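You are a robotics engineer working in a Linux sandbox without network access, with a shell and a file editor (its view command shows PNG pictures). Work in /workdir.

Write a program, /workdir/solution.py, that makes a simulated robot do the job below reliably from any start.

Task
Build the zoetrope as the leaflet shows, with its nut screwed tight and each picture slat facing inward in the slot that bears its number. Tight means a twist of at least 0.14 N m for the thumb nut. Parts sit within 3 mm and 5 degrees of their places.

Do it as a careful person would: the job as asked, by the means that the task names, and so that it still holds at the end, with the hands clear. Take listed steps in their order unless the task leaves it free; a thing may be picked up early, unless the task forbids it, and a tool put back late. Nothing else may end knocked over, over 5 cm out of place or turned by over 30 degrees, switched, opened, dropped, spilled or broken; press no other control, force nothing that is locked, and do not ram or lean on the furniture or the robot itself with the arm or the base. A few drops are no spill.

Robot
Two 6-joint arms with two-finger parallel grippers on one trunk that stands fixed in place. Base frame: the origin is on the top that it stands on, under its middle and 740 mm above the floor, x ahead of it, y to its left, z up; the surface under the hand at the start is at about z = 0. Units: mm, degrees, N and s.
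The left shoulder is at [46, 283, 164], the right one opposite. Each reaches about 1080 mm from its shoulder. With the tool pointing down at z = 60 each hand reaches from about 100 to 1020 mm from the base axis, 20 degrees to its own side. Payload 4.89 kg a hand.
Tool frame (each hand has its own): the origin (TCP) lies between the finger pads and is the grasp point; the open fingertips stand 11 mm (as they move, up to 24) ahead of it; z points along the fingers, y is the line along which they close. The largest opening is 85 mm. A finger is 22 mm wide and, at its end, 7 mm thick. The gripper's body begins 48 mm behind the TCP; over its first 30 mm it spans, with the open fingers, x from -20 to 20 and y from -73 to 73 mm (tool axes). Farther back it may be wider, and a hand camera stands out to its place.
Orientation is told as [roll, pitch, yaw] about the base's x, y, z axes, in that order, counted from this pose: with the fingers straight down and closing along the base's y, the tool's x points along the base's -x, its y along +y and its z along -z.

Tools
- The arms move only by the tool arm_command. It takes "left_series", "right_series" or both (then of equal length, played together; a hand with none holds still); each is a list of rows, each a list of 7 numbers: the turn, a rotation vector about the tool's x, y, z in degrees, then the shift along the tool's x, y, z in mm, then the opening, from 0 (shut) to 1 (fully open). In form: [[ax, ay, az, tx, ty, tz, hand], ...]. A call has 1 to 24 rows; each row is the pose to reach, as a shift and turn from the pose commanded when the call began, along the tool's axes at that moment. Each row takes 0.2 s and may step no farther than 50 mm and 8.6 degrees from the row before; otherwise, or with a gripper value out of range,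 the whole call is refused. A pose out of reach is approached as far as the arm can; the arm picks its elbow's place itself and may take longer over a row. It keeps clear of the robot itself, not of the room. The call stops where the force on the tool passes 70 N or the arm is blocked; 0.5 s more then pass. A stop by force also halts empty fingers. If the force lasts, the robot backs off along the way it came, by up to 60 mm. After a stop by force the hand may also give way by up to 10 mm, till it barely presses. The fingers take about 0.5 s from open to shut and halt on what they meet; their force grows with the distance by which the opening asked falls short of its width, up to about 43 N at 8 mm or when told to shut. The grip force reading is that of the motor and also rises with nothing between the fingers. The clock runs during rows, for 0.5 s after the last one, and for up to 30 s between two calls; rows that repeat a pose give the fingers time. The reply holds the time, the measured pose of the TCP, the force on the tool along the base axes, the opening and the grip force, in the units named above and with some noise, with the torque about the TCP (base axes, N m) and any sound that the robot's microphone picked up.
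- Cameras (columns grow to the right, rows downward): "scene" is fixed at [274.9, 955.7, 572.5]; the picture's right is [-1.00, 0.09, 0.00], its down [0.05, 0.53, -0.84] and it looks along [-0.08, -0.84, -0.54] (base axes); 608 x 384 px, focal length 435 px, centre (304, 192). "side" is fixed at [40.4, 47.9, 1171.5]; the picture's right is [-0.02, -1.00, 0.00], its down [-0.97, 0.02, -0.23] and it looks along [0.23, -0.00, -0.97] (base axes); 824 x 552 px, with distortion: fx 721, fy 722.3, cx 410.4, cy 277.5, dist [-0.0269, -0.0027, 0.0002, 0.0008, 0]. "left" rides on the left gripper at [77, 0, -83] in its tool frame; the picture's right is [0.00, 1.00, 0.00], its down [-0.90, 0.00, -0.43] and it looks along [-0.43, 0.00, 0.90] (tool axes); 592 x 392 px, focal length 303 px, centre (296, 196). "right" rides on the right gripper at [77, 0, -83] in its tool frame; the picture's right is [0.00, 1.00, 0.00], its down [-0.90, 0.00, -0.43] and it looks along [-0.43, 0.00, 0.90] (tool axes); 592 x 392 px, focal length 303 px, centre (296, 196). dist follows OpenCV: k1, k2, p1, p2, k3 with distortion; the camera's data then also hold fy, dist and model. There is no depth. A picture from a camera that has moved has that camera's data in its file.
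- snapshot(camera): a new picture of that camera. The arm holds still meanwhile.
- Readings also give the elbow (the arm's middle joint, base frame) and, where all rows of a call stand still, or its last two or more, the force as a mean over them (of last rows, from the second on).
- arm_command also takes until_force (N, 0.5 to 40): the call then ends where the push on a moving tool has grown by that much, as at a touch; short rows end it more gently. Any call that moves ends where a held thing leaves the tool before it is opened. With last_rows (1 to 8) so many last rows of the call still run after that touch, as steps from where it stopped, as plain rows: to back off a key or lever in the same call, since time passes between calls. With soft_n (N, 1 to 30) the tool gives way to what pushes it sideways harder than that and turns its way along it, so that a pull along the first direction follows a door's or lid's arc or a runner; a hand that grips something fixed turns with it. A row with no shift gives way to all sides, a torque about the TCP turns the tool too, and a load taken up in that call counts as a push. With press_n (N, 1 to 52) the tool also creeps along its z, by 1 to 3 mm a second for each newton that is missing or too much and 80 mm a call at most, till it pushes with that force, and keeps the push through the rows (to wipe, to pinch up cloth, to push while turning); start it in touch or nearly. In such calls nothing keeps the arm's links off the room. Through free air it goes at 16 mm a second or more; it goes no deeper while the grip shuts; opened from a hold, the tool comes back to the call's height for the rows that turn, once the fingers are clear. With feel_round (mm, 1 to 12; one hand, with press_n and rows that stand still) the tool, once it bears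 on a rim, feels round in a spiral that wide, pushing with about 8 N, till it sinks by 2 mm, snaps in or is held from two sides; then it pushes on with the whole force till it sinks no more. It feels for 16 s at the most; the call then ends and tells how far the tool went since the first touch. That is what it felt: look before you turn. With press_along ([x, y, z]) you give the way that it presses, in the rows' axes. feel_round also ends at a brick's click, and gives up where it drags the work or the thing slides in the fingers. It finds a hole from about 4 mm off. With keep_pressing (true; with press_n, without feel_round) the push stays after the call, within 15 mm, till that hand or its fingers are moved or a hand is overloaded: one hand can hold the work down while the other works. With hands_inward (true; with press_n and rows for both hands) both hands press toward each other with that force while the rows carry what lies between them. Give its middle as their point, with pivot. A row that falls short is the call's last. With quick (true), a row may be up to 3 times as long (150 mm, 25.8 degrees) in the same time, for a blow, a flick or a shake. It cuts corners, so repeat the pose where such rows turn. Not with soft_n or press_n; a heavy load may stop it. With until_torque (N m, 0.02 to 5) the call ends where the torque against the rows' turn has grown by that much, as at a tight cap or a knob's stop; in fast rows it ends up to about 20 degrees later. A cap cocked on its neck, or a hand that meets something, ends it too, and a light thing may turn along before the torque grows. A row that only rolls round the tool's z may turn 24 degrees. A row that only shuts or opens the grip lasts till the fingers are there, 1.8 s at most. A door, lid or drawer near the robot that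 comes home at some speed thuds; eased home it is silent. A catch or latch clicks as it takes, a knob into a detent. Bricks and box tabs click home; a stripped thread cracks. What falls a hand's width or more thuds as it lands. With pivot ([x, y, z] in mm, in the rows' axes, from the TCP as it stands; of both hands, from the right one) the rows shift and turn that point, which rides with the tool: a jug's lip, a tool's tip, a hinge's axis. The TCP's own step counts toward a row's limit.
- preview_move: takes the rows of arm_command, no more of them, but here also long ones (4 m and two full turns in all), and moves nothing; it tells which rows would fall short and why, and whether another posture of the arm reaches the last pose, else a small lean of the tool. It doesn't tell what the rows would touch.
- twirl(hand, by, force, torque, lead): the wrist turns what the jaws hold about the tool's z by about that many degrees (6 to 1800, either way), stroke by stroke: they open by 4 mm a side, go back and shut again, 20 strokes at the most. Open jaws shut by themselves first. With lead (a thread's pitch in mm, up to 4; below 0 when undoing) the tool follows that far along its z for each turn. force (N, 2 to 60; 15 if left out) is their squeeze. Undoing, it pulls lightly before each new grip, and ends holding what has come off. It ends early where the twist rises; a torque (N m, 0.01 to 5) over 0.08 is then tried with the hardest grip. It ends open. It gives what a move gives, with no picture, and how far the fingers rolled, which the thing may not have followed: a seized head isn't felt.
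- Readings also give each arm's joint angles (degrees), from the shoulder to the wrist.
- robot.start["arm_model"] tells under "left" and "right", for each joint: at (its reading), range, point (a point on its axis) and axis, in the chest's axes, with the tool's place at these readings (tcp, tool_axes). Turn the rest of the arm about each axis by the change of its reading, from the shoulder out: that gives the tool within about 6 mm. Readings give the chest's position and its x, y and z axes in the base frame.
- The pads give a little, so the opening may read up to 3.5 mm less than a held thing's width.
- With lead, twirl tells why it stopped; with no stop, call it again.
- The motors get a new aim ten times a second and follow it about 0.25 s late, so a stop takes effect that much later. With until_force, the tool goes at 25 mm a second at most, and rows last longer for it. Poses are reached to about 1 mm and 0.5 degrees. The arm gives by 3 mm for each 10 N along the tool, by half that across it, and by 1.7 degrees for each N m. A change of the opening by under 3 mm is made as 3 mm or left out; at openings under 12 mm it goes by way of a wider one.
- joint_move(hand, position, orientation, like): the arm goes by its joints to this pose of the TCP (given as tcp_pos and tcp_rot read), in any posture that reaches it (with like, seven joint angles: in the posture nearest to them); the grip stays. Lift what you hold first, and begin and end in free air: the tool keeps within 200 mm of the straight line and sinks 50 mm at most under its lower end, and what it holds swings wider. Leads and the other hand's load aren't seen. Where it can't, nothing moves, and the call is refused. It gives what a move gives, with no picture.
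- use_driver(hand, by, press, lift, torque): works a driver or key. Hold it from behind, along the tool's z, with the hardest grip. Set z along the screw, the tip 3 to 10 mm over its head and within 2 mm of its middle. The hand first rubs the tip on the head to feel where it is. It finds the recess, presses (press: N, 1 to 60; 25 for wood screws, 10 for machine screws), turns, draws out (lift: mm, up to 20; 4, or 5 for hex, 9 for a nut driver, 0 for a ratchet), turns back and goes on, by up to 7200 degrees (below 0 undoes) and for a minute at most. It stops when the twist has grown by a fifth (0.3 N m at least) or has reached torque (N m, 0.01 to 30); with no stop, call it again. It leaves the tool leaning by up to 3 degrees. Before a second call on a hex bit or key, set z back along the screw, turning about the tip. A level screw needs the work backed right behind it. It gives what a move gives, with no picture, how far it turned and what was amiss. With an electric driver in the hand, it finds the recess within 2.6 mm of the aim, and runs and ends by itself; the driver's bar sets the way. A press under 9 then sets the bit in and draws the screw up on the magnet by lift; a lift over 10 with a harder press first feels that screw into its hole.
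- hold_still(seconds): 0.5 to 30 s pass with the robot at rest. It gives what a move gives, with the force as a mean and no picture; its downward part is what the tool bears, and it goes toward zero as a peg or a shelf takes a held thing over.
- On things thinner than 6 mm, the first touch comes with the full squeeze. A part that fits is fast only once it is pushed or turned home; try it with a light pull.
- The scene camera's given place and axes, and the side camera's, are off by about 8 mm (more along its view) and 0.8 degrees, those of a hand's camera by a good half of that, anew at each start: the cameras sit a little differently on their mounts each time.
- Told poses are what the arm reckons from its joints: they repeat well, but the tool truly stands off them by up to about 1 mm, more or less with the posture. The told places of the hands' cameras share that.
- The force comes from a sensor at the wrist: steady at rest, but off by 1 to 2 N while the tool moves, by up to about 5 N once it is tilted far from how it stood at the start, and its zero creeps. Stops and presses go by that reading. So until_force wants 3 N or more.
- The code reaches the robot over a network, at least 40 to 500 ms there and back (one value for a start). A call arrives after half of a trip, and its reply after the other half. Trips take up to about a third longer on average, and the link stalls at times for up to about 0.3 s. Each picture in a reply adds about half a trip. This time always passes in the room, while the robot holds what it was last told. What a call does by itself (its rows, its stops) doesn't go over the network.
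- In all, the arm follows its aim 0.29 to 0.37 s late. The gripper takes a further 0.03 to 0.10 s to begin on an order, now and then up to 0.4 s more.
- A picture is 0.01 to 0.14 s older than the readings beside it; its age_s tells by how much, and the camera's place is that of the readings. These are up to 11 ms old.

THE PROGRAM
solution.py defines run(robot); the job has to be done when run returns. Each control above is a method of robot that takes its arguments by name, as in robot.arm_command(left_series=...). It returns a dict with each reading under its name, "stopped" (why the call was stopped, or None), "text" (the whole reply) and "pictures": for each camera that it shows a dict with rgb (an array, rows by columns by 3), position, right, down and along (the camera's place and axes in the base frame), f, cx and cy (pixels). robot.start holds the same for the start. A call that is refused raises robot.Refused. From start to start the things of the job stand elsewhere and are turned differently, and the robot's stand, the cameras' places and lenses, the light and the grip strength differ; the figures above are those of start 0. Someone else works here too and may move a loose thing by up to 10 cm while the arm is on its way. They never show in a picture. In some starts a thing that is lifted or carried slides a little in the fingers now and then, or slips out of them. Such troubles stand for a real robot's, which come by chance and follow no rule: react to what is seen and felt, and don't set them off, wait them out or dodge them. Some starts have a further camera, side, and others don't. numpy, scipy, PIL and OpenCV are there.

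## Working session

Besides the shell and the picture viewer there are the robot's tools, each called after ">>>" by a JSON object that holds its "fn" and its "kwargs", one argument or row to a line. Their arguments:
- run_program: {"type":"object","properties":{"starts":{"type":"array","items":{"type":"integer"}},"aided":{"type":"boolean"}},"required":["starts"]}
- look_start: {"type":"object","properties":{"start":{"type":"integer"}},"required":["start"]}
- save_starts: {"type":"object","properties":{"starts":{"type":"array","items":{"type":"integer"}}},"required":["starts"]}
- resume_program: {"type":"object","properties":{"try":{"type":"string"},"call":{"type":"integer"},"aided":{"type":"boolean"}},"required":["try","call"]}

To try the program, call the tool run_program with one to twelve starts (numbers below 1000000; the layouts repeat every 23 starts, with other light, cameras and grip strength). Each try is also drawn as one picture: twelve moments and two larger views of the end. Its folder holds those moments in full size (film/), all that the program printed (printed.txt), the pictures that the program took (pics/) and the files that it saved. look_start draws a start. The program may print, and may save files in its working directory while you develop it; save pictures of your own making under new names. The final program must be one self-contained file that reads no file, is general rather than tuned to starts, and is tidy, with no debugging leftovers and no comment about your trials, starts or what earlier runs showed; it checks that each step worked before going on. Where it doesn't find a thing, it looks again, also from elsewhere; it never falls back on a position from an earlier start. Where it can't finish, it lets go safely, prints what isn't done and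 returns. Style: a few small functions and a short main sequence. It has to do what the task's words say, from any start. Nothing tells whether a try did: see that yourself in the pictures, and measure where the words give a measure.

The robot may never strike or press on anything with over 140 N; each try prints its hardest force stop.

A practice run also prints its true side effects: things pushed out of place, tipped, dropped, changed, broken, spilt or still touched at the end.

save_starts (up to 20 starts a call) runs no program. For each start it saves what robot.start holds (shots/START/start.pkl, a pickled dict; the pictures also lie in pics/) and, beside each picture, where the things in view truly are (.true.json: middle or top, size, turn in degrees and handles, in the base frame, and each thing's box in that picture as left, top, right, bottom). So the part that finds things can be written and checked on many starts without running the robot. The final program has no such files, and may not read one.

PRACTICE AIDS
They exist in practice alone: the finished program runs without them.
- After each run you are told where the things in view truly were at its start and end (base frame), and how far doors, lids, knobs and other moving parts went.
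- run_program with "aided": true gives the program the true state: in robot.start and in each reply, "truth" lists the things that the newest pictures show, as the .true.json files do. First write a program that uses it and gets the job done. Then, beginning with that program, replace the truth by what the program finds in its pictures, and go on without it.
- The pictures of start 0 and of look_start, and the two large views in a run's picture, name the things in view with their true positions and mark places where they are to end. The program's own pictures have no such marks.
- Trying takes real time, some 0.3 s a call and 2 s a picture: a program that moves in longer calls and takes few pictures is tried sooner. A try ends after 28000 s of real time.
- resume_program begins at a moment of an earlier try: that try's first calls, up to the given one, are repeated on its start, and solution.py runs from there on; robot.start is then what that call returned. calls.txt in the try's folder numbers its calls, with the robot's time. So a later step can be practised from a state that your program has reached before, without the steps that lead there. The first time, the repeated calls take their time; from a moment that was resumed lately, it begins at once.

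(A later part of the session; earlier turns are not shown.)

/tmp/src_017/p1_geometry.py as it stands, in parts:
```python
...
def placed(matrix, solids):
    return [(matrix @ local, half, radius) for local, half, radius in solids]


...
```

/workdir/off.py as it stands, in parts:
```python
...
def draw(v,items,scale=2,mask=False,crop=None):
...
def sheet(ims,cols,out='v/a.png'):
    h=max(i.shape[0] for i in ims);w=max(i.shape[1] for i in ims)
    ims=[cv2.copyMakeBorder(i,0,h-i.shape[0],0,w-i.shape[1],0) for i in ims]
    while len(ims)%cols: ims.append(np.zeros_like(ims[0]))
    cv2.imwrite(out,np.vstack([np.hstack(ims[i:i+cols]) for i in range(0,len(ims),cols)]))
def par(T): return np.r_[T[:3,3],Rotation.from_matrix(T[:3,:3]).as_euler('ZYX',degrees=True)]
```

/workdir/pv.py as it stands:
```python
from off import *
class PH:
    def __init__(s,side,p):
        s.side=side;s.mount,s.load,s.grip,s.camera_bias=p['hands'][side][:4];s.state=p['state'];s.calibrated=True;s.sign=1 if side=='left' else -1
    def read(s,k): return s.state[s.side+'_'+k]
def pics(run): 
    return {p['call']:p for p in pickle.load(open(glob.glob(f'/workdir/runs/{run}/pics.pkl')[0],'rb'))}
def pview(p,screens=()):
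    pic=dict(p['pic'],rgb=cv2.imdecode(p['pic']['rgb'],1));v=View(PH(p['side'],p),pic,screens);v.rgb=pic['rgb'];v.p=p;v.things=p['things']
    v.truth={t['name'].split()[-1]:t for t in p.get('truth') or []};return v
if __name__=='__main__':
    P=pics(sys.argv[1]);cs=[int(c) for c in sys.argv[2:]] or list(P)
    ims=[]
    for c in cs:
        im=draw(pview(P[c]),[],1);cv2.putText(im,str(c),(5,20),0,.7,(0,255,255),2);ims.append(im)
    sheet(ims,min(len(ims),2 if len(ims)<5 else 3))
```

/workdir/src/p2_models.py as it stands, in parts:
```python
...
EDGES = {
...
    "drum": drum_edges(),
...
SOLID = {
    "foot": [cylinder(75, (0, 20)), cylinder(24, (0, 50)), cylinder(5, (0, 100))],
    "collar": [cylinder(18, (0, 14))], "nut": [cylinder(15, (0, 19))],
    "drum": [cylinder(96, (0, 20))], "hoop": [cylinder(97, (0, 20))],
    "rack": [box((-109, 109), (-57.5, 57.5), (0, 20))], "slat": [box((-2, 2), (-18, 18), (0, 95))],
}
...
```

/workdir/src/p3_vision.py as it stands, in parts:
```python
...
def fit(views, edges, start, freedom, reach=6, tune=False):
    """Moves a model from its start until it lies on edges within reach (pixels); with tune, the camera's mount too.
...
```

```bash
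cd /workdir; export OMP_NUM_THREADS=1; grep -E 'measure drum|calibrate|lower [0-9]+ \[0 0\]' runs/023_start54/log.txt | sed 's/ 0.00 0.00//g' | awk '/calibrate right drum/{f=1} f||/calibrate/' | cut -c1-140 | head -32; cat > /tmp/a.py <<'E'
import sys; sys.path.insert(0,'/workdir')
from pv import *
P=pics('023_start54');p=P[378];v=pview(p,[placed(m,SOLID['slat'])[0] for n,m in p['things'].items() if isinstance(n,int) and n!=8])
print([ (t['name'],t['centre'],t['tilt'],t['yaw']) for t in p['truth'] if 'drum' in t['name'] or 'foot' in t['name']],p['state']['right_tcp_rot'],p['state']['right_joint angles'])
D=p['things']['drum'];print(par(D))
for fr in ([5,5,0,5,0,0],[5,5,5,5,0,0],[5,5,5,5,3,3]):
    F,s=fit([v],EDGES['drum'],D,fr,10);print(par(F),s)
sheet([draw(v,[(EDGES['drum'],D)],2,mask=True)],1)
E
python3 /tmp/a.py
```

```text
37 #26 calibrate left foot <[354.0 139.5]> <[2.05 0.94 4.26 -0.14 0.02 0.21]> 0.87 [0.06 0.03 0.07 0.12 0.21]
68 #48 calibrate right foot <[351.6 139.4]> <[-0.95 -1.99 -11.4 -0.44 -0.15 -0.24]> 0.85 [0.09 0.23 0.11 0.24 0.22]
379 #145 calibrate left drum <[353.7 138.5 64.0 -15.4]> <[1.98 1.09 4.05 -0.07 0.01 0.24]> 0.99 [0.03 0.06 0.08 0.18 0.16]
404 #161 calibrate right drum <[351.5 138.6 64.0 -15.2]> <[-0.51 -2.66 -11.3 -0.47 -0.20 -0.35]> 0.94 [0.11 0.07 0.06 0.28 0.30]
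426 #175 measure drum left <[353.6 138.2 64.0 -15.4]> support 0.96 moved 2.16
430 #177 lower 10 [0 0] short 0.20
455 #193 measure drum right <[351.5 138.3 64.0 -15.4]> support 0.92 moved 2.12
458 #195 lower 11 [0 0] short 12.9
488 #215 measure drum left <[353.0 138.5 64.0 -15.5]> support 0.97 moved 1.57
492 #217 lower 12 [0 0] short 0.50
517 #233 measure drum right <[351.1 138.3 64.0 -15.3]> support 0.93 moved 1.93
521 #235 lower 1 [0 0] short 12.5
550 #254 measure drum left <[353.5 138.9 64.0 -16.3]> support 0.95 moved 2.43
553 #256 lower 2 [0 0] short 0.70
577 #271 measure drum left <[353.6 138.7 64.0 -16.3]> support 0.95 moved 0.24
581 #273 lower 3 [0 0] short 0.40
610 #290 measure drum right <[351.0 139.0 64.0 -15.9]> support 0.96 moved 2.56
614 #292 lower 4 [0 0] short 4.71
642 #309 measure drum left <[353.8 138.4 64.0 -16.5]> support 0.97 moved 2.83
646 #311 lower 5 [0 0] short 0.41
674 #328 measure drum right <[351.5 138.5 64.0 -16.0]> support 0.97 moved 2.31
678 #330 lower 6 [0 0] short 12.3
715 #356 measure drum left <[354.4 138.2 64.0 -15.9]> support 0.91 moved 2.95
719 #358 lower 7 [0 0] short 9.51
750 #378 measure drum right <[351.5 138.5 64.0 -15.8]> support 0.96 moved 2.94
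754 #380 lower 8 [0 0] short 13.5
764 #389 lower 8 [0 0] short 11.7
792 #413 measure drum right <[351.9 138.2 64.0 -14.4]> support 0.97 moved 0.43
796 #415 lower 8 [0 0] short 11.5
806 #424 lower 8 [0 0] short 11.5
834 #448 measure drum right <[352.2 138.4 64.0 -13.0]> support 0.99 moved 0.43
837 #450 lower 8 [0 0] short 10.5
[('zoetrope foot', [353.0, 139.0, 50.0], 0, -103.0), ('slotted drum', [353.0, 139.0, 77.0], 0, -106.0)] [0.3, 0.1, -136.0] [57.7, 24.3, 0.0, 82.7, 107.0, 90.3, -166.3]
[354.45 138.19  64.   -15.94   0.     0.  ]
[351.53 138.46  64.   -15.81   0.     0.  ] 0.9609756097560975
[351.53 138.36  63.8  -15.81   0.     0.  ] 0.9658536585365853
[351.53 138.38  63.85 -15.81   0.01   0.06] 0.9658536585365853
```

View /workdir/v/a.png

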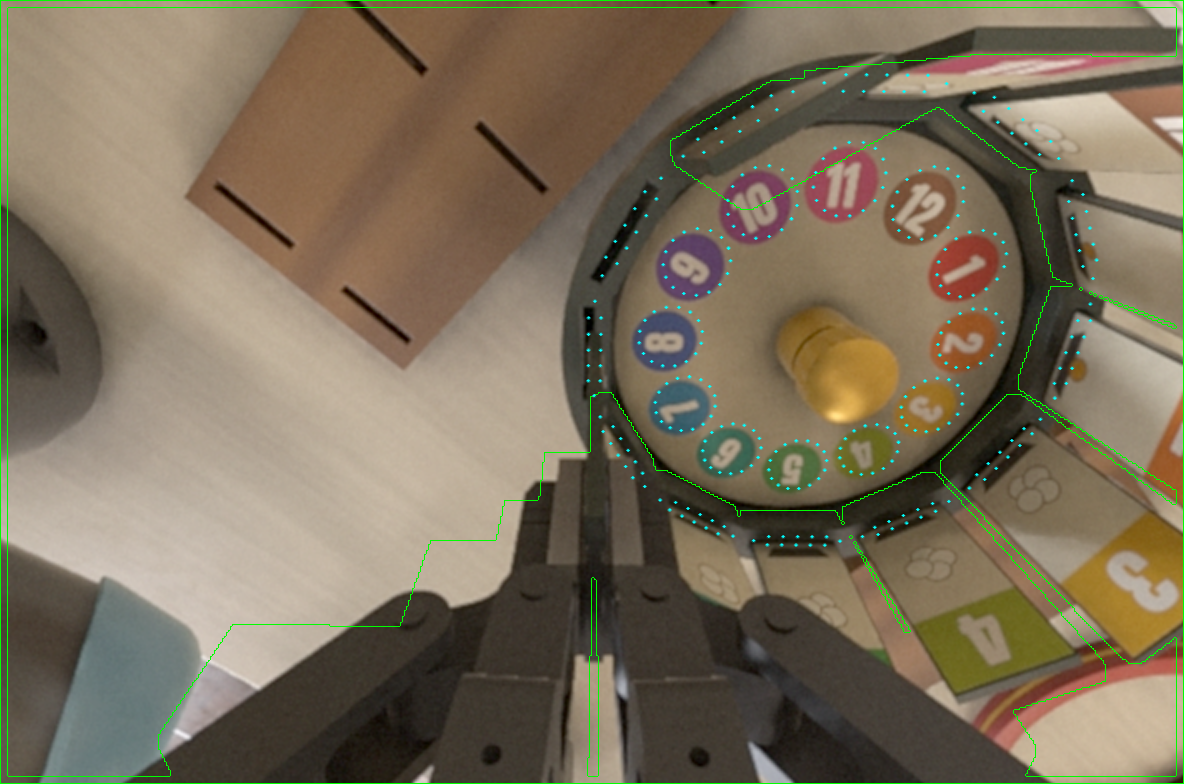

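```bash
cd /workdir; ls; wc -l src/*; cat src/p1*.py src/p2*.py src/p3*.py
```

```text
build.py
ed.py
exp_common.py
lean.py
lib0.py
lib1.py
meas.py
mont.py
ob.py
off.py
pics
pv.py
resume.py
runs
shots
solution.py
src
start0
t1.py
t2.py
t3.py
t4.py
t5.py
tl.py
v
   68 src/collect.py
   58 src/debug.py
   88 src/p1_geometry.py
  123 src/p2_models.py
  173 src/p3_vision.py
  121 src/p4_hand.py
  170 src/p5_bench.py
  443 src/p6_job.py
   48 src/p7_main.py
 1292 total
"""Builds the zoetrope: collar, drum and thumb nut on the spindle, twelve slats in their slots, hoop on top.

Only the hand cameras are used. Parts are found by matching edge models to the pictures.
Units: mm, degrees, N. A hand's pose is [x, y, z, yaw, pitch, roll]; a frame is a 4 x 4 matrix.
"""
import heapq
from collections import namedtuple
from copy import copy
from functools import partial

import cv2
import numpy as np
from numpy.linalg import inv, norm
from scipy.optimize import linear_sum_assignment
from scipy.spatial.transform import Rotation


class Trouble(Exception):
    """A step did not work."""


# ---------------------------------------------------------------- geometry

DOWN = np.diag([-1.0, 1.0, -1.0, 1.0])


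def frame(x=0, y=0, z=0, yaw=0, pitch=0, roll=0):
    matrix = np.eye(4)
    matrix[:3, :3] = Rotation.from_euler("ZYX", [yaw, pitch, roll], degrees=True).as_matrix()
    matrix[:3, 3] = x, y, z
    return matrix


def tool_frame(pose):
    return frame(*pose) @ DOWN


def carry(matrix, points):
    return points @ matrix[:3, :3].T + matrix[:3, 3]


def wrap(angle):
    return (angle + 180) % 360 - 180


def yaw_of(matrix):
    return np.degrees(np.arctan2(matrix[1, 0], matrix[0, 0]))


def tilt_of(matrix):
    return np.degrees(np.arccos(np.clip(matrix[2, 2], -1, 1)))


def apart(a, b):
    return norm(a[:3, 3] - b[:3, 3])


def raised(pose, height):
    return pose + [0, 0, height, 0, 0, 0]


def box(x, y, z, radius=0):
    """A solid as (frame, half sizes, radius of its upright edges), from three spans."""
    spans = np.array([x, y, z], float)
    return frame(*spans.mean(1)), np.ptp(spans, axis=1) / 2, radius


def cylinder(radius, z):
    return box((-radius, radius), (-radius, radius), z, radius)


def placed(matrix, solids):
    return [(matrix @ local, half, radius) for local, half, radius in solids]


def corners(solid):
    signs = np.array(np.meshgrid(*[(-1, 1)] * 3)).reshape(3, -1).T
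    return carry(solid[0], signs * solid[1])


def distance(solid, points):
    """How far the nearest of the points is from the solid; below zero inside it."""
    matrix, half, radius = solid
    x, y, z = (np.abs((points - matrix[:3, 3]) @ matrix[:3, :3]) - half + [radius, radius, 0]).T
    side = np.hypot(np.maximum(x, 0), np.maximum(y, 0)) + np.minimum(np.maximum(x, y), 0) - radius
    return np.min(np.hypot(np.maximum(side, 0), np.maximum(z, 0)) + np.minimum(np.maximum(side, z), 0))


# ---------------------------------------------------------------- what the parts look like

COLOURS = np.log([(.93, .33, .33), (.97, .53, .27), (1.04, .81, .26), (.75, .86, .34), (.36, .72, .42),
                  (.26, .74, .82), (.24, .56, .90), (.34, .47, 1.08), (.54, .41, 1.04), (.75, .36, .85),
                  (.94, .39, .67), (.64, .45, .37)])  # of the numbers 1 to 12, against cream
# A tint weighs the step in log colour from inside an edge to outside it; a clear edge gives 1 or more.
DARK, BROWN, RED = np.array([1., 1., 1.]), np.array([-3., 3.7, 0.]), np.array([-2., 2., 0.])
BRASS, STEEL = np.array([0., -2.5, 2.5]), np.array([7., 0., -7.])


def edge(points, along, outward, tint, wall=0):
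    """Rows of [point, tangent, outward normal, tint, height of the wall below that may stand in its way]."""
    columns = np.broadcast_arrays(points, along, outward, tint)
    return np.column_stack([*columns, np.full(len(points), wall)]).astype(float)


def ring(radius, z, tint, count=48, wall=0, at=(0, 0), inward=False):
    angle = 2 * np.pi * (np.arange(count) + .5) / count
    out = np.column_stack([np.cos(angle), np.sin(angle), 0 * angle])
    return edge(radius * out + [*at, z], np.cross([0, 0, 1], out), -out if inward else out, tint, wall)


def line(a, b, outward, tint, count, wall=0):
    a, b = np.array(a, float), np.array(b, float)
    return edge(a + np.outer((np.arange(count) + 1) / (count + 1), b - a), (b - a) / norm(b - a), outward, tint, wall)


def rectangle(x, y, z, tint, counts, wall=0):
    return np.vstack([line((s * x, -y, z), (s * x, y, z), (s, 0, 0), tint, counts[0], wall) for s in (-1, 1)]
                     + [line((-x, s * y, z), (x, s * y, z), (0, s, 0), tint, counts[1], wall) for s in (-1, 1)])


def turned(edges, matrix):
    turn = matrix[:3, :3].T
    return np.hstack([carry(matrix, edges[:, :3]), edges[:, 3:6] @ turn, edges[:, 6:9] @ turn, edges[:, 9:]])


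def against_cream(number):
    colour = COLOURS[number - 1]
    return -2.5 * colour / (colour @ colour)


def slot(number, radius=86, z=6):
    """In the drum's frame: where that number's slat stands, its x pointing outward."""
    return frame(yaw=30 - 30 * number) @ frame(radius, 0, z)


def drum_edges():
    discs = [turned(ring(12.1, 0, against_cream(n), 16), slot(n, 57.25)) for n in range(1, 13)]
    slots = [turned(rectangle(2.2, 18.3, 0, DARK, (5, 1)), slot(n, 86.3, 19.6)) for n in range(1, 13)]
    return np.vstack(discs + slots)


def slat_edges(number=None):
    """The picture side, which faces -x: its coloured band and the cream field below."""
    band = against_cream(number) if number else np.array([.7, 1., 1.])
    parts = [line((-2, -17.5, 65.7), (-2, 17.5, 65.7), (0, 0, -1), band, 10),
             line((-2, -17.5, 94), (-2, 17.5, 94), (0, 0, 1), -DARK - (band - band.mean()), 10)]
    for s in (-1, 1):
        parts.append(line((-2, s * 17.5, 65.7), (-2, s * 17.5, 94), (0, s, 0), band.mean() - band, 8))
        parts.append(line((-2, s * 17.5, 22), (-2, s * 17.5, 65.7), (0, s, 0), -DARK, 12))
    return np.vstack(parts)


EDGES = {
    "foot": ring(74.7, 9, BROWN, 96, wall=2),
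    "collar": np.vstack([ring(18.3, 14, STEEL, 32), ring(5.2, 14, DARK, 16)]),
    "nut": ring(15, 16.5, BRASS, 32, wall=13),
    "drum": drum_edges(),
    "hoop": np.vstack([ring(96.8, 19.5, RED, 64, wall=21), ring(81.2, 21, RED, 64, wall=4, inward=True)]),
    "rack": rectangle(109, 57.5, 20, BROWN, (12, 22), wall=20),
}
RACK_SLOTS = [frame(x, y, 5) for x in (-95, 0, 95) for y in (-32, 32)]
RACK_FRONT = np.vstack([EDGES["rack"]] + [turned(slat_edges()[::2], place) for place in RACK_SLOTS])
DRUM_OUTLINE = np.vstack([ring(96, 19.6, DARK, 36, wall=19.6), ring(74, 6, -DARK, 36), ring(14, 26, BRASS, 8, wall=20)])


# ---------------------------------------------------------------- what takes up room

def points_of(*edges):
    return np.vstack(edges)[:, :3]


def rings(*circles, at=(0, 0)):
    return points_of(*(ring(radius, z, DARK, int(radius * .7) + 4, at=at) for radius, z in circles))


def grid(*axes):
    return np.array(np.meshgrid(*axes), float).reshape(3, -1).T


SURFACE = {
    "foot": rings((75, 11), (60, 20), (42, 30), (24, 38), (24, 50), *((5, z) for z in range(58, 101, 7))),
    "collar": rings((18, 14), (18, 5)),
    "nut": rings((15, 16), (15, 5), (4, 19)),
    "drum": rings((96, 20), (96, 10), (96, 0), (78, 20), (14, 26)),
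    "hoop": rings((97, 20), (97, 0), (80, 20), (80, 0)),
    "rack": np.vstack([points_of(rectangle(109, 57.5, 20, DARK, (14, 28))),
                       grid(np.linspace(-109, 109, 13), np.linspace(-57.5, 57.5, 7), [20])]),
    "slat": np.vstack([grid([-2, 2], range(-18, 19, 6), [0, 95]), grid([-2, 2], [-18, 18], range(7, 95, 8))]),
}
SOLID = {
    "foot": [cylinder(75, (0, 20)), cylinder(24, (0, 50)), cylinder(5, (0, 100))],
    "collar": [cylinder(18, (0, 14))], "nut": [cylinder(15, (0, 19))],
    "drum": [cylinder(96, (0, 20))], "hoop": [cylinder(97, (0, 20))],
    "rack": [box((-109, 109), (-57.5, 57.5), (0, 20))], "slat": [box((-2, 2), (-18, 18), (0, 95))],
}
FIXTURES = np.vstack([
    grid(range(-45, 76, 10), range(-35, 36, 10), range(5, 116, 22)),  # the camera mast's clamp
    rings((50, 10), (50, 30), *((30, z) for z in range(130, 500, 20))),  # the mast
    *(rings(*((78, z) for z in range(10, 250, 25)), at=(60, y)) for y in (-420, 420)),  # the arms' bases
    grid([450], range(-350, 431, 20), range(0, 261, 20)) @ [[1, 0, 0], [0, 1, 0], [.6, 0, 1]],  # the leaflet's side
])
HAND_BODY = [box((-20, 20), (-73, 73), (-78, -48)), cylinder(44, (-140, -78)), cylinder(58, (-300, -140)),
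             box((-65, -30), (-25, 25), (-125, -80)), box((30, 94), (-16, 16), (-104, -70))]
SHOULDER = cylinder(80, (0, 210))


def kind_of(name):
    """Slats go by their numbers, other things by their names."""
    return "slat" if isinstance(name, int) else name.split()[-1]


# ---------------------------------------------------------------- seeing

CAMERA = frame(76.84, 0, -83.14, 90, 0, -25.55)  # in the tool's frame
MOUNT_PLAY = np.array([5, 5, 7, .5, .5, .5])  # how far a camera may sit off, in its own axes
ON_TABLE = np.array([20, 20, 0, 10, 0, 0])  # how far a fit may move a thing: x, y, z, yaw, pitch, roll


class View:
    """A hand camera's picture in log colour, with a mask of what is hidden."""

    def __init__(self, hand, picture, screens):
        self.hand, self.focal = hand, picture["f"]
        self.centre = np.array([picture["cx"], picture["cy"]]) - .5
        self.told = np.eye(4)
        self.told[:3, :3] = Rotation.from_matrix(np.transpose([picture[k] for k in ("right", "down", "along")])).as_matrix()
        self.told[:3, 3] = picture["position"] - hand.camera_bias
        self.tool = self.told @ inv(CAMERA)
        self.image = np.log(cv2.GaussianBlur(picture["rgb"].astype(np.float32), (0, 0), .7) + 6)
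        self.fingers = self.mask(placed(self.tool, fingers(hand.read("finger_gap"))))
        self.hidden = self.fingers | self.mask(screens)

    def unscreened(self):
        """The same picture, for what isn't behind the slats."""
        view = copy(self)
        view.hidden = self.fingers
        return view

    def eye(self):
        return (self.told @ self.hand.mount)[:3, 3]

    def project(self, points, mount=None):
        local = carry(inv(self.told @ (self.hand.mount if mount is None else mount)), points)
        return self.focal * local[..., :2] / np.maximum(local[..., 2:], 5) + self.centre

    def mask(self, solids):
        mask = np.zeros(self.image.shape[:2], np.uint8)
        for solid in solids:
            cv2.fillConvexPoly(mask, cv2.convexHull(self.project(corners(solid)).round().astype(np.int32)), 1)
        mask[[0, -1]] = mask[:, [0, -1]] = 1
        return cv2.dilate(mask, np.ones((7, 7), np.uint8)) > 0

    def lookup(self, table, pixels):
        column, row = np.moveaxis(pixels.round().astype(int), -1, 0)
        return table[np.clip(row, 0, table.shape[0] - 1), np.clip(column, 0, table.shape[1] - 1)]

    def sample(self, pixels):
        return cv2.remap(self.image, pixels.astype(np.float32), None, cv2.INTER_LINEAR, borderMode=cv2.BORDER_REPLICATE)

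    def colour(self, points):
        """The median log colour at those of the points that show, or None."""
        pixels = self.project(points)
        shown = ~self.lookup(self.hidden, pixels)
        return np.median(self.lookup(self.image, pixels[shown]), 0) if shown.mean() > .5 else None


def outline(edges, eye):
    """The edges' points as seen from the eye: where a wall faces it, the foot of that wall."""
    facing = ((eye[..., None, :] - edges[:, :3]) * edges[:, 6:9]).sum(-1) > 0
    return edges[:, :3] - (facing * edges[:, 12])[..., None] * [0, 0, 1]


def scan(view, edges, base, shifts, width):
    """For each shift of the base frame, the share of the edges that the picture bears out."""
    edges = turned(edges, base)
    points = outline(edges, view.eye() - shifts) + shifts[:, None]
    inner, outer = (view.project(points + side * width * edges[:, 6:9]) for side in (-1, 1))
    shown = ~view.lookup(view.hidden, inner) & ~view.lookup(view.hidden, outer)
    step = ((view.lookup(view.image, outer) - view.lookup(view.image, inner)) * edges[:, 9:12]).sum(-1)
    return (np.clip(step, -.5, 1) * shown).sum(1) / np.maximum(shown.sum(1), .5 * len(edges))


def search(view, edges, base, span, step, yaws=(0,), allowed=None):
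    """The best matching frame within a span (x, y) of the base frame, and its score."""
    axes = [np.arange(-reach, reach + .1, step) for reach in span]
    shifts = np.array(np.meshgrid(*axes, [0])).reshape(3, -1).T
    if allowed:
        shifts = shifts[allowed(shifts + base[:3, 3])]
    best = -1, base
    for yaw in yaws:
        for part in np.array_split(shifts, len(shifts) // 2000 + 1) if len(shifts) else ():
            scores = scan(view, edges, base @ frame(yaw=yaw), part, max(1.5, .9 * step))
            if scores.max() > best[0]:
                best = scores.max(), frame(*part[scores.argmax()]) @ base @ frame(yaw=yaw)
    return best


def match(view, edges, matrix, reach):
    """Pairs each visible model point with the clearest fitting edge within reach (pixels) along its normal."""
    points = outline(edges, carry(inv(matrix), view.eye()))
    pixels, ahead, beyond = (view.project(carry(matrix, points + shift)) for shift in (0, edges[:, 3:6], edges[:, 6:9]))
    along = (ahead - pixels) / norm(ahead - pixels, axis=1, keepdims=True)
    normal = along[:, ::-1] * [-1, 1]
    normal *= np.sign(((beyond - pixels) * normal).sum(1, keepdims=True))
    offsets = np.arange(-reach - 1, reach + 1.1, .25)
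    across = pixels[:, None] + offsets[:, None] * normal[:, None]
    profile = sum(view.sample(across + side * along[:, None]) for side in (-1, 0, 1)) / 3
    slope = ((profile[:, 8:] - profile[:, :-8]) * edges[:, None, 9:12]).sum(-1)
    peak = np.clip(slope.argmax(1), 1, slope.shape[1] - 2)
    before, top, after = (slope[np.arange(len(peak)), peak + k] for k in (-1, 0, 1))
    offset = offsets[4:][peak] + .125 * (before - after) / np.minimum(before - 2 * top + after, -1e-6)
    shown = ~view.lookup(view.hidden, pixels)
    good = shown & (top > .25) & (top >= before) & (top >= after)
    return points[good], (pixels + offset[:, None] * normal)[good], normal[good], shown.sum()


def fit(views, edges, start, freedom, reach=6, tune=False):
    """Moves a model from its start until it lies on edges within reach (pixels); with tune, the camera's mount too.

    Returns the frame and the share of the visible model points that lie on an edge.
    """
    hand = views[0].hand
    scale = np.r_[freedom, MOUNT_PLAY * tune]
    free = np.flatnonzero(scale)
    state = np.zeros(12)

    def misses(state, pairs):
        matrix, mount = start @ frame(*state[:6]), frame(*state[6:]) if tune else hand.mount
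        return np.concatenate([((view.project(carry(matrix, points), mount) - pixels) * normals).sum(1)
                               for view, (points, pixels, normals, _) in zip(views, pairs)])

    for reach in [r for r in (20, 14, 10, 6, 4, 2.5, 2) if r <= reach]:
        if tune:
            hand.mount = frame(*state[6:])
        pairs = [match(view, edges, start @ frame(*state[:6]), reach) for view in views]
        for _ in range(4):
            miss = misses(state, pairs)
            slopes = np.transpose([(misses(state + .01 * np.eye(12)[k], pairs) - miss) / .01 for k in free])
            weighted = slopes.T / (1 + (miss / (reach / 4)) ** 2)
            prior = scale[free] ** -2.0
            state[free] -= np.linalg.solve(weighted @ slopes + np.diag(prior), weighted @ miss + prior * state[free])
    if tune:
        hand.mount = frame(*state[6:])
    shown = max(sum(pair[3] for pair in pairs), .3 * len(edges) * len(views))
    return start @ frame(*state[:6]), (np.abs(misses(state, pairs)) < 1).sum() / shown


def unlikeness(colour):
    """How far a log colour, taken against cream, is from each number's colour."""
    difference = colour - COLOURS
    return norm(difference - .7 * difference.mean(1, keepdims=True), axis=1)


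def number_drum(view, drum):
    """Turns the drum's frame by whole slots until each disc has its number's colour."""
    cream = view.colour(carry(drum, ring(36, 6, DARK)[:, :3]))
    discs = [view.colour(carry(drum @ slot(n, 57.25), ring(10, 0, DARK, 16)[:, :3])) for n in range(1, 13)]
    costs = np.zeros(12)
    for k, colour in enumerate(discs):
        if colour is not None and cream is not None:
            costs += np.roll(np.minimum(unlikeness(colour - cream), .6), -k)
    return drum @ frame(yaw=30 * costs.argmin())


def band_colour(view, slat):
    def patch(ys, zs):
        return view.colour(carry(slat, np.array([(-2, y, z) for y in ys for z in zs])))
    band, cream = (patch((-14, -12, 12, 14), zs) for zs in (range(70, 91, 4), range(48, 63, 3)))
    return None if band is None or cream is None else band - cream


def fingers(gap):
    half = gap / 2
    tip = finger_tip(gap)
    return [box((-x, x), (side * inner, side * outer), z) for side in (-1, 1) for x, inner, outer, z in (
        (11, half, half + 8, (tip - 38, tip)), (11, half, half + 15, (tip - 45, tip - 18)),
        (18, half, half + 24, (-48, tip - 38)), (18, half, half / 2 + 48, (-48, tip / 2 - 44)))]


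def finger_tip(gap):
    """How far ahead of the TCP the fingertips stand at that opening."""
    return np.sqrt(57 ** 2 - (gap / 2 - 7) ** 2) - 33.2
```

```bash
cd /workdir; cat src/p4*.py src/p5*.py
```

```text
# ---------------------------------------------------------------- moving

def waypoints(start, poses, step, turn):
    """Poses along straight lines, no more than step (mm) and turn (degrees) apart."""
    path = []
    for pose in poses:
        change = pose - start
        count = int(max(1, np.ceil(norm(change[:3]) / step), np.ceil(np.abs(change[3:]).sum() / turn)))
        path += [start + change * (k + 1) / count for k in range(count)]
        start = pose
    return path


class Hand:
    """One arm with its gripper and camera. Both hands share the newest readings."""

    def __init__(self, robot, side, readings):
        self.robot, self.side, self.readings = robot, side, readings
        self.sign = 1 if side == "left" else -1
        self.base = np.array([60, 420 * self.sign, 164])
        self.rest = np.array([520, 350, 380, 0, 0, 0] if side == "left" else [450, -300, 380, 0, 0, 0], float)
        self.mount, self.calibrated = np.eye(4), False  # how the camera sits off its told place
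        self.camera_bias = readings["pictures"][side]["position"] - (self.tool() @ CAMERA)[:3, 3]
        self.gap = 85  # the opening asked for
        self.load = self.grip = None  # what it holds, and that thing's frame in the tool's

    def read(self, name):
        return self.readings[f"{self.side}_{name}"]

    def pose(self):
        """The measured pose; its yaw counts whole turns as the last joint does."""
        roll, pitch, yaw = self.read("tcp_rot")
        joints = self.read("joint angles")
        turned_to = self.sign * (joints[6] - joints[0])
        return np.array([*self.read("tcp_pos"), turned_to + wrap(yaw - turned_to), pitch, roll])

    def tool(self):
        return tool_frame(self.pose())

    def heading(self, tool):
        """Where the arm points, seen from above, with the tool in that frame."""
        x, y, _ = carry(tool, np.array([0, 0, -242])) - self.base
        return np.degrees(np.arctan2(y, x) + self.sign * np.arcsin(127 / max(np.hypot(x, y), 127)))

    def pose_for(self, tool):
        """The pose of a tool frame, with the yaw that the last joint can take."""
        yaw, pitch, roll = Rotation.from_matrix((tool @ DOWN)[:3, :3]).as_euler("ZYX", degrees=True)
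        heading = self.heading(tool)
        return np.array([*tool[:3, 3], heading + wrap(yaw - heading), pitch, roll])

    def twist(self, pose):
        return abs(pose[3] - self.heading(tool_frame(pose)))

    def width(self):
        """The widest that the fingers will stand on the next move."""
        return max(self.gap, self.read("finger_gap"))

    def solids(self, pose, gap):
        tool = tool_frame(pose)
        shoulder = frame(*self.base, self.heading(tool) - 90 * self.sign, 90)
        return placed(tool, fingers(gap) + HAND_BODY), placed(shoulder, [SHOULDER])

    def rows(self, origin, path):
        rows = [np.zeros(7)]
        for pose in path:
            step = inv(tool_frame(origin)) @ tool_frame(pose)
            turn = Rotation.from_matrix(step[:3, :3]).as_rotvec(degrees=True)
            if norm(turn - rows[-1][:3]) > 180:  # the same turn, counted on past half a turn
                turn -= 360 * turn / norm(turn)
            rows.append(np.r_[turn, step[:3, 3], self.gap / 85])
        return {f"{self.side}_series": [row.tolist() for row in rows[1:]]}

    def call(self, control, **arguments):
        reply = getattr(self.robot, control)(**arguments)
        self.readings.update(reply)
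        return reply["stopped"]

    def reaches(self, poses):
        rows = self.rows(self.pose(), waypoints(self.pose(), poses, 400, 80))
        return "every row is in reach" in self.robot.preview_move(**rows)["text"]

    def move(self, *poses, step=45):
        """Through free air, a step (mm) to a row; anything else is trouble."""
        origin = self.pose()
        path = waypoints(origin, poses, step, 8.4)
        for part in (path[first:first + 20] for first in range(0, len(path), 20)):
            stopped = self.call("arm_command", **self.rows(origin, part))
            origin = part[-1]
            self.check_load()
            if stopped:
                raise Trouble(f"the {self.side} arm stopped: {stopped}")
        if np.abs(self.pose() - poses[-1]).max() > 5:
            raise Trouble(f"the {self.side} arm fell short of its aim")

    def feel(self, pose, force, step=10):
        """Slowly toward a pose; True if it touched something on the way."""
        stopped = self.call("arm_command", **self.rows(self.pose(), waypoints(self.pose(), [pose], step, 4)), until_force=force)
        note("feel", self.side, self.pose() - pose, self.read("ft_force"), stopped)
        self.check_load()
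        return bool(stopped)

    def stay(self, **manner):
        return self.call("arm_command", **self.rows(self.pose(), [self.pose()] * 3), **manner)

    def set_gap(self, gap):
        self.gap = gap
        self.stay()

    def release(self, gap):
        self.load = self.grip = None
        self.set_gap(gap)

    def holds(self, name):
        return abs(self.read("finger_gap") - GRIPS[kind_of(name)].width) < 2.5

    def check_load(self):
        if self.load and not self.holds(self.load):
            name, self.load = self.load, None
            raise Trouble(f"the {kind_of(name)} slipped out of the fingers")


# ---------------------------------------------------------------- the bench: where things are, and how to get there

Grip = namedtuple("Grip", "width opening")  # the fingers' gap when they hold it, and when they pass it
GRIPS = {"collar": Grip(35, 52), "nut": Grip(29.5, 44), "drum": Grip(27.5, 48), "hoop": Grip(16.5, 40),
         "slat": Grip(4, 20), "foot": Grip(47.5, 66)}
ROUGH = dict(EDGES, foot=EDGES["foot"][::3], drum=DRUM_OUTLINE, hoop=EDGES["hoop"][::2])
LOOKOUTS = {"left": [(420, 300, 380, 0, 25), (330, 90, 330, 0, 25), (360, 330, 350, -70, 20), (300, 60, 300, -150, 10)],
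            "right": [(420, -170, 380, 0, 25), (330, 50, 330, 0, 25), (360, -280, 350, 70, 20), (300, 0, 300, 150, 10)]}


class Bench:
    def __init__(self, robot):
        self.robot = robot
        readings = dict(robot.start)
        self.hands = self.left, self.right = [Hand(robot, side, readings) for side in ("left", "right")]
        self.things = {}  # name: frame; of a thing in a hand, where it was taken from
        self.built = []  # the parts that are put together

    def put(self, name, matrix):
        """Notes where a thing is; what is built moves as one."""
        if name in self.built:
            shift = matrix @ inv(self.things[name])
            self.things.update({part: shift @ self.things[part] for part in self.built})
        self.things[name] = matrix

    def holder(self, name):
        return next((hand for hand in self.hands if hand.load == name), None)

    def standing(self, ignore=()):
        return [(kind_of(name), matrix) for name, matrix in self.things.items() if name not in ignore and not self.holder(name)]

    def clearance(self, hand, poses, gap, ignore=()):
        """The least room that the hand, its load and the arm's shoulder have at these poses."""
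        things = np.vstack([[9999, 0, 0]] + [carry(matrix, SURFACE[kind]) for kind, matrix in self.standing(ignore)])
        everything = np.vstack([things, FIXTURES])
        least = np.inf
        for pose in poses:
            body, shoulder = hand.solids(pose, gap)
            body += placed(tool_frame(pose) @ hand.grip, SOLID[kind_of(hand.load)]) if hand.load else []
            near = np.vstack([[9999, 0, 0], everything[norm(everything - pose[:3], axis=1) < 260]])
            least = min(least, distance(shoulder[0], things), *(distance(solid, near) for solid in body))
        return least

    def route(self, hand, target):
        """Up, across and down: the lowest way with room to spare, or None."""
        start, best = hand.pose(), None
        for lift in range(0, 300, 25):
            height = max(start[2], target[2]) + lift
            ends = [raised(pose, height - pose[2]) for pose in (start, target)]
            room = self.clearance(hand, [ends[0]] + waypoints(ends[0], ends[1:], 20, 15), hand.width())
            if best is None or room > best[0] + 3:
                best = room, ends
            if room > 22 or height > 330:
                break
        if best[0] > 3:
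            return [end for end, pose in zip(best[1], (start, target)) if end[2] > pose[2] + 1] + [target]

    def go(self, hand, target):
        way = self.route(hand, target)
        if way is None:
            raise Trouble(f"there is no clear way for the {hand.side} hand")
        hand.move(*way)

    def park(self, hand):
        if norm(hand.pose()[:3] - hand.rest[:3]) > 10:
            self.go(hand, np.r_[hand.rest[:4], hand.pose()[4:] if hand.load else (0, 0)])

    def make_way(self, hand):
        self.park(self.right if hand is self.left else self.left)

    def travel(self, hand, target):
        self.make_way(hand)
        self.go(hand, target)

    def choose(self, options, room, what):
        """The cheapest of (cost, hand, poses, ...) that has room and is in reach; tight ones count as dearer."""
        queue = [(option[0], k, None, option) for k, option in enumerate(options)
                 if all(option[1].twist(pose) < 166 for pose in option[2])]
        heapq.heapify(queue)
        while queue:
            cost, k, space, option = heapq.heappop(queue)
            hand, poses = option[1:3]
            if space is None:
                space = room(*option[1:])
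                if space > 2:
                    heapq.heappush(queue, (cost + 3 * max(0, 12 - space), k, space, option))
                continue
            self.make_way(hand)
            if self.route(hand, raised(poses[0], 100)) and hand.reaches([raised(poses[0], 100), *poses]):
                note("chose", what, hand.side, poses[0], "cost", cost, "room", space)
                return option[1:]
            note("unreachable", hand.side, poses)
        raise Trouble(f"there is no way to {what}")

    def look(self, hand):
        picture = self.robot.snapshot(camera=hand.side)["pictures"][hand.side]
        return View(hand, picture, [placed(matrix, SOLID[kind])[0] for kind, matrix in self.standing() if kind == "slat"])

    def look_from(self, hand, poses):
        """A picture from the first of these poses that will do."""
        options = [(5 * k, hand, [hand.pose_for(tool_frame(pose))]) for k, pose in enumerate(poses)]
        _, (pose,) = self.choose(options, lambda hand, poses: self.clearance(hand, poses, hand.width()), "get a view")
        self.travel(hand, pose)
        return self.look(hand)

    def measure(self, view, name, span=40):
        """Updates a thing's frame from a picture, if it shows near where it was; tells whether it did."""
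        kind, found = kind_of(name), self.things[name]
        if kind == "slat":
            found, support = fit([view.unscreened()], slat_edges(name), found, [5, 5, 0, 0, 0, 0])
        else:
            found = search(view, ROUGH[kind], found, (span, span), 3)[1]
            found = search(view, ROUGH[kind], found, (3, 3), 1)[1]
            if kind == "drum":
                found = number_drum(view, search(view, EDGES[kind], found, (2, 2), 2, range(-14, 16, 2))[1])
            freedom = [20, 20, 0 if view.hand.calibrated else 10, 10 * (kind == "drum"), 0, 0]
            found, support = fit([view], EDGES[kind], found, freedom, 6 if view.hand.calibrated else 20)
            found[2, 3] = self.things[name][2, 3]
        note("measure", name, view.hand.side, found, "support", support, "moved", apart(found, self.things[name]))
        if support > .4:
            self.put(name, found)
        return support > .4

    def spot(self, view, name):
        """Looks for a thing all over the table in one picture; tells whether it is there."""
        kind, built = kind_of(name), name in self.built
        taken = [(matrix, SOLID[other][0]) for other, matrix in self.standing(self.built if built else [name])
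                 if other in ("drum", "rack", "foot")]

        def allowed(points):
            free = (points[:, 0] < 520) & (np.abs(points[:, 1]) < 680)
            for matrix, (_, half, radius) in taken:
                local = np.abs(carry(inv(matrix), points)[:, :2])
                free &= norm(local, axis=1) > radius if radius else (local > half[:2]).any(1)
            return free & (np.sign(points[:, 1] - 85) == view.hand.sign if kind == "rack" else True)

        step = {"collar": 3, "nut": 4, "rack": 6}.get(kind, 5)
        middle = frame(290, view.eye()[1], self.things[name][2, 3] if built else 0)
        score, found = search(view, ROUGH[kind], middle, (250, 420), step, range(-20, 21, 5) if kind == "rack" else (0,), allowed)
        note("spot", name, view.hand.side, found, score)
        if score > {"collar": .72, "nut": .8}.get(kind, .6):
            self.put(name, found)
            return True
        return False

    def find(self, name, hands):
        """Looks for a thing from one lookout after another."""
        for poses in zip(*(LOOKOUTS[hand.side] for hand in hands)):
            for hand, pose in zip(hands, poses):
                if self.spot(self.look_from(hand, [np.r_[pose, 0]]), name):
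                    return
        raise Trouble(f"the {name} is nowhere to be seen")

    def nearest_hands(self, name, loads=()):
        """The hands that are free or hold one of these loads, the one on the thing's side first."""
        side = self.things[name][1, 3] - 40
        return sorted((hand for hand in self.hands if hand.load in (None, *loads)), key=lambda hand: -hand.sign * side)

    def inspect(self, hand, name, viewpoints):
        """Measures a thing from close by, searching for it if it is no longer there; returns the picture."""
        for _ in range(3):
            before = self.things[name]
            view = self.look_from(hand, viewpoints(before))
            if not self.measure(view, name):
                self.find(name, sorted(self.nearest_hands(name, ["nut"]), key=lambda other: other is not hand))
            elif apart(before, self.things[name]) < 25:
                return view
        raise Trouble(f"the {name} can't be made out")
```

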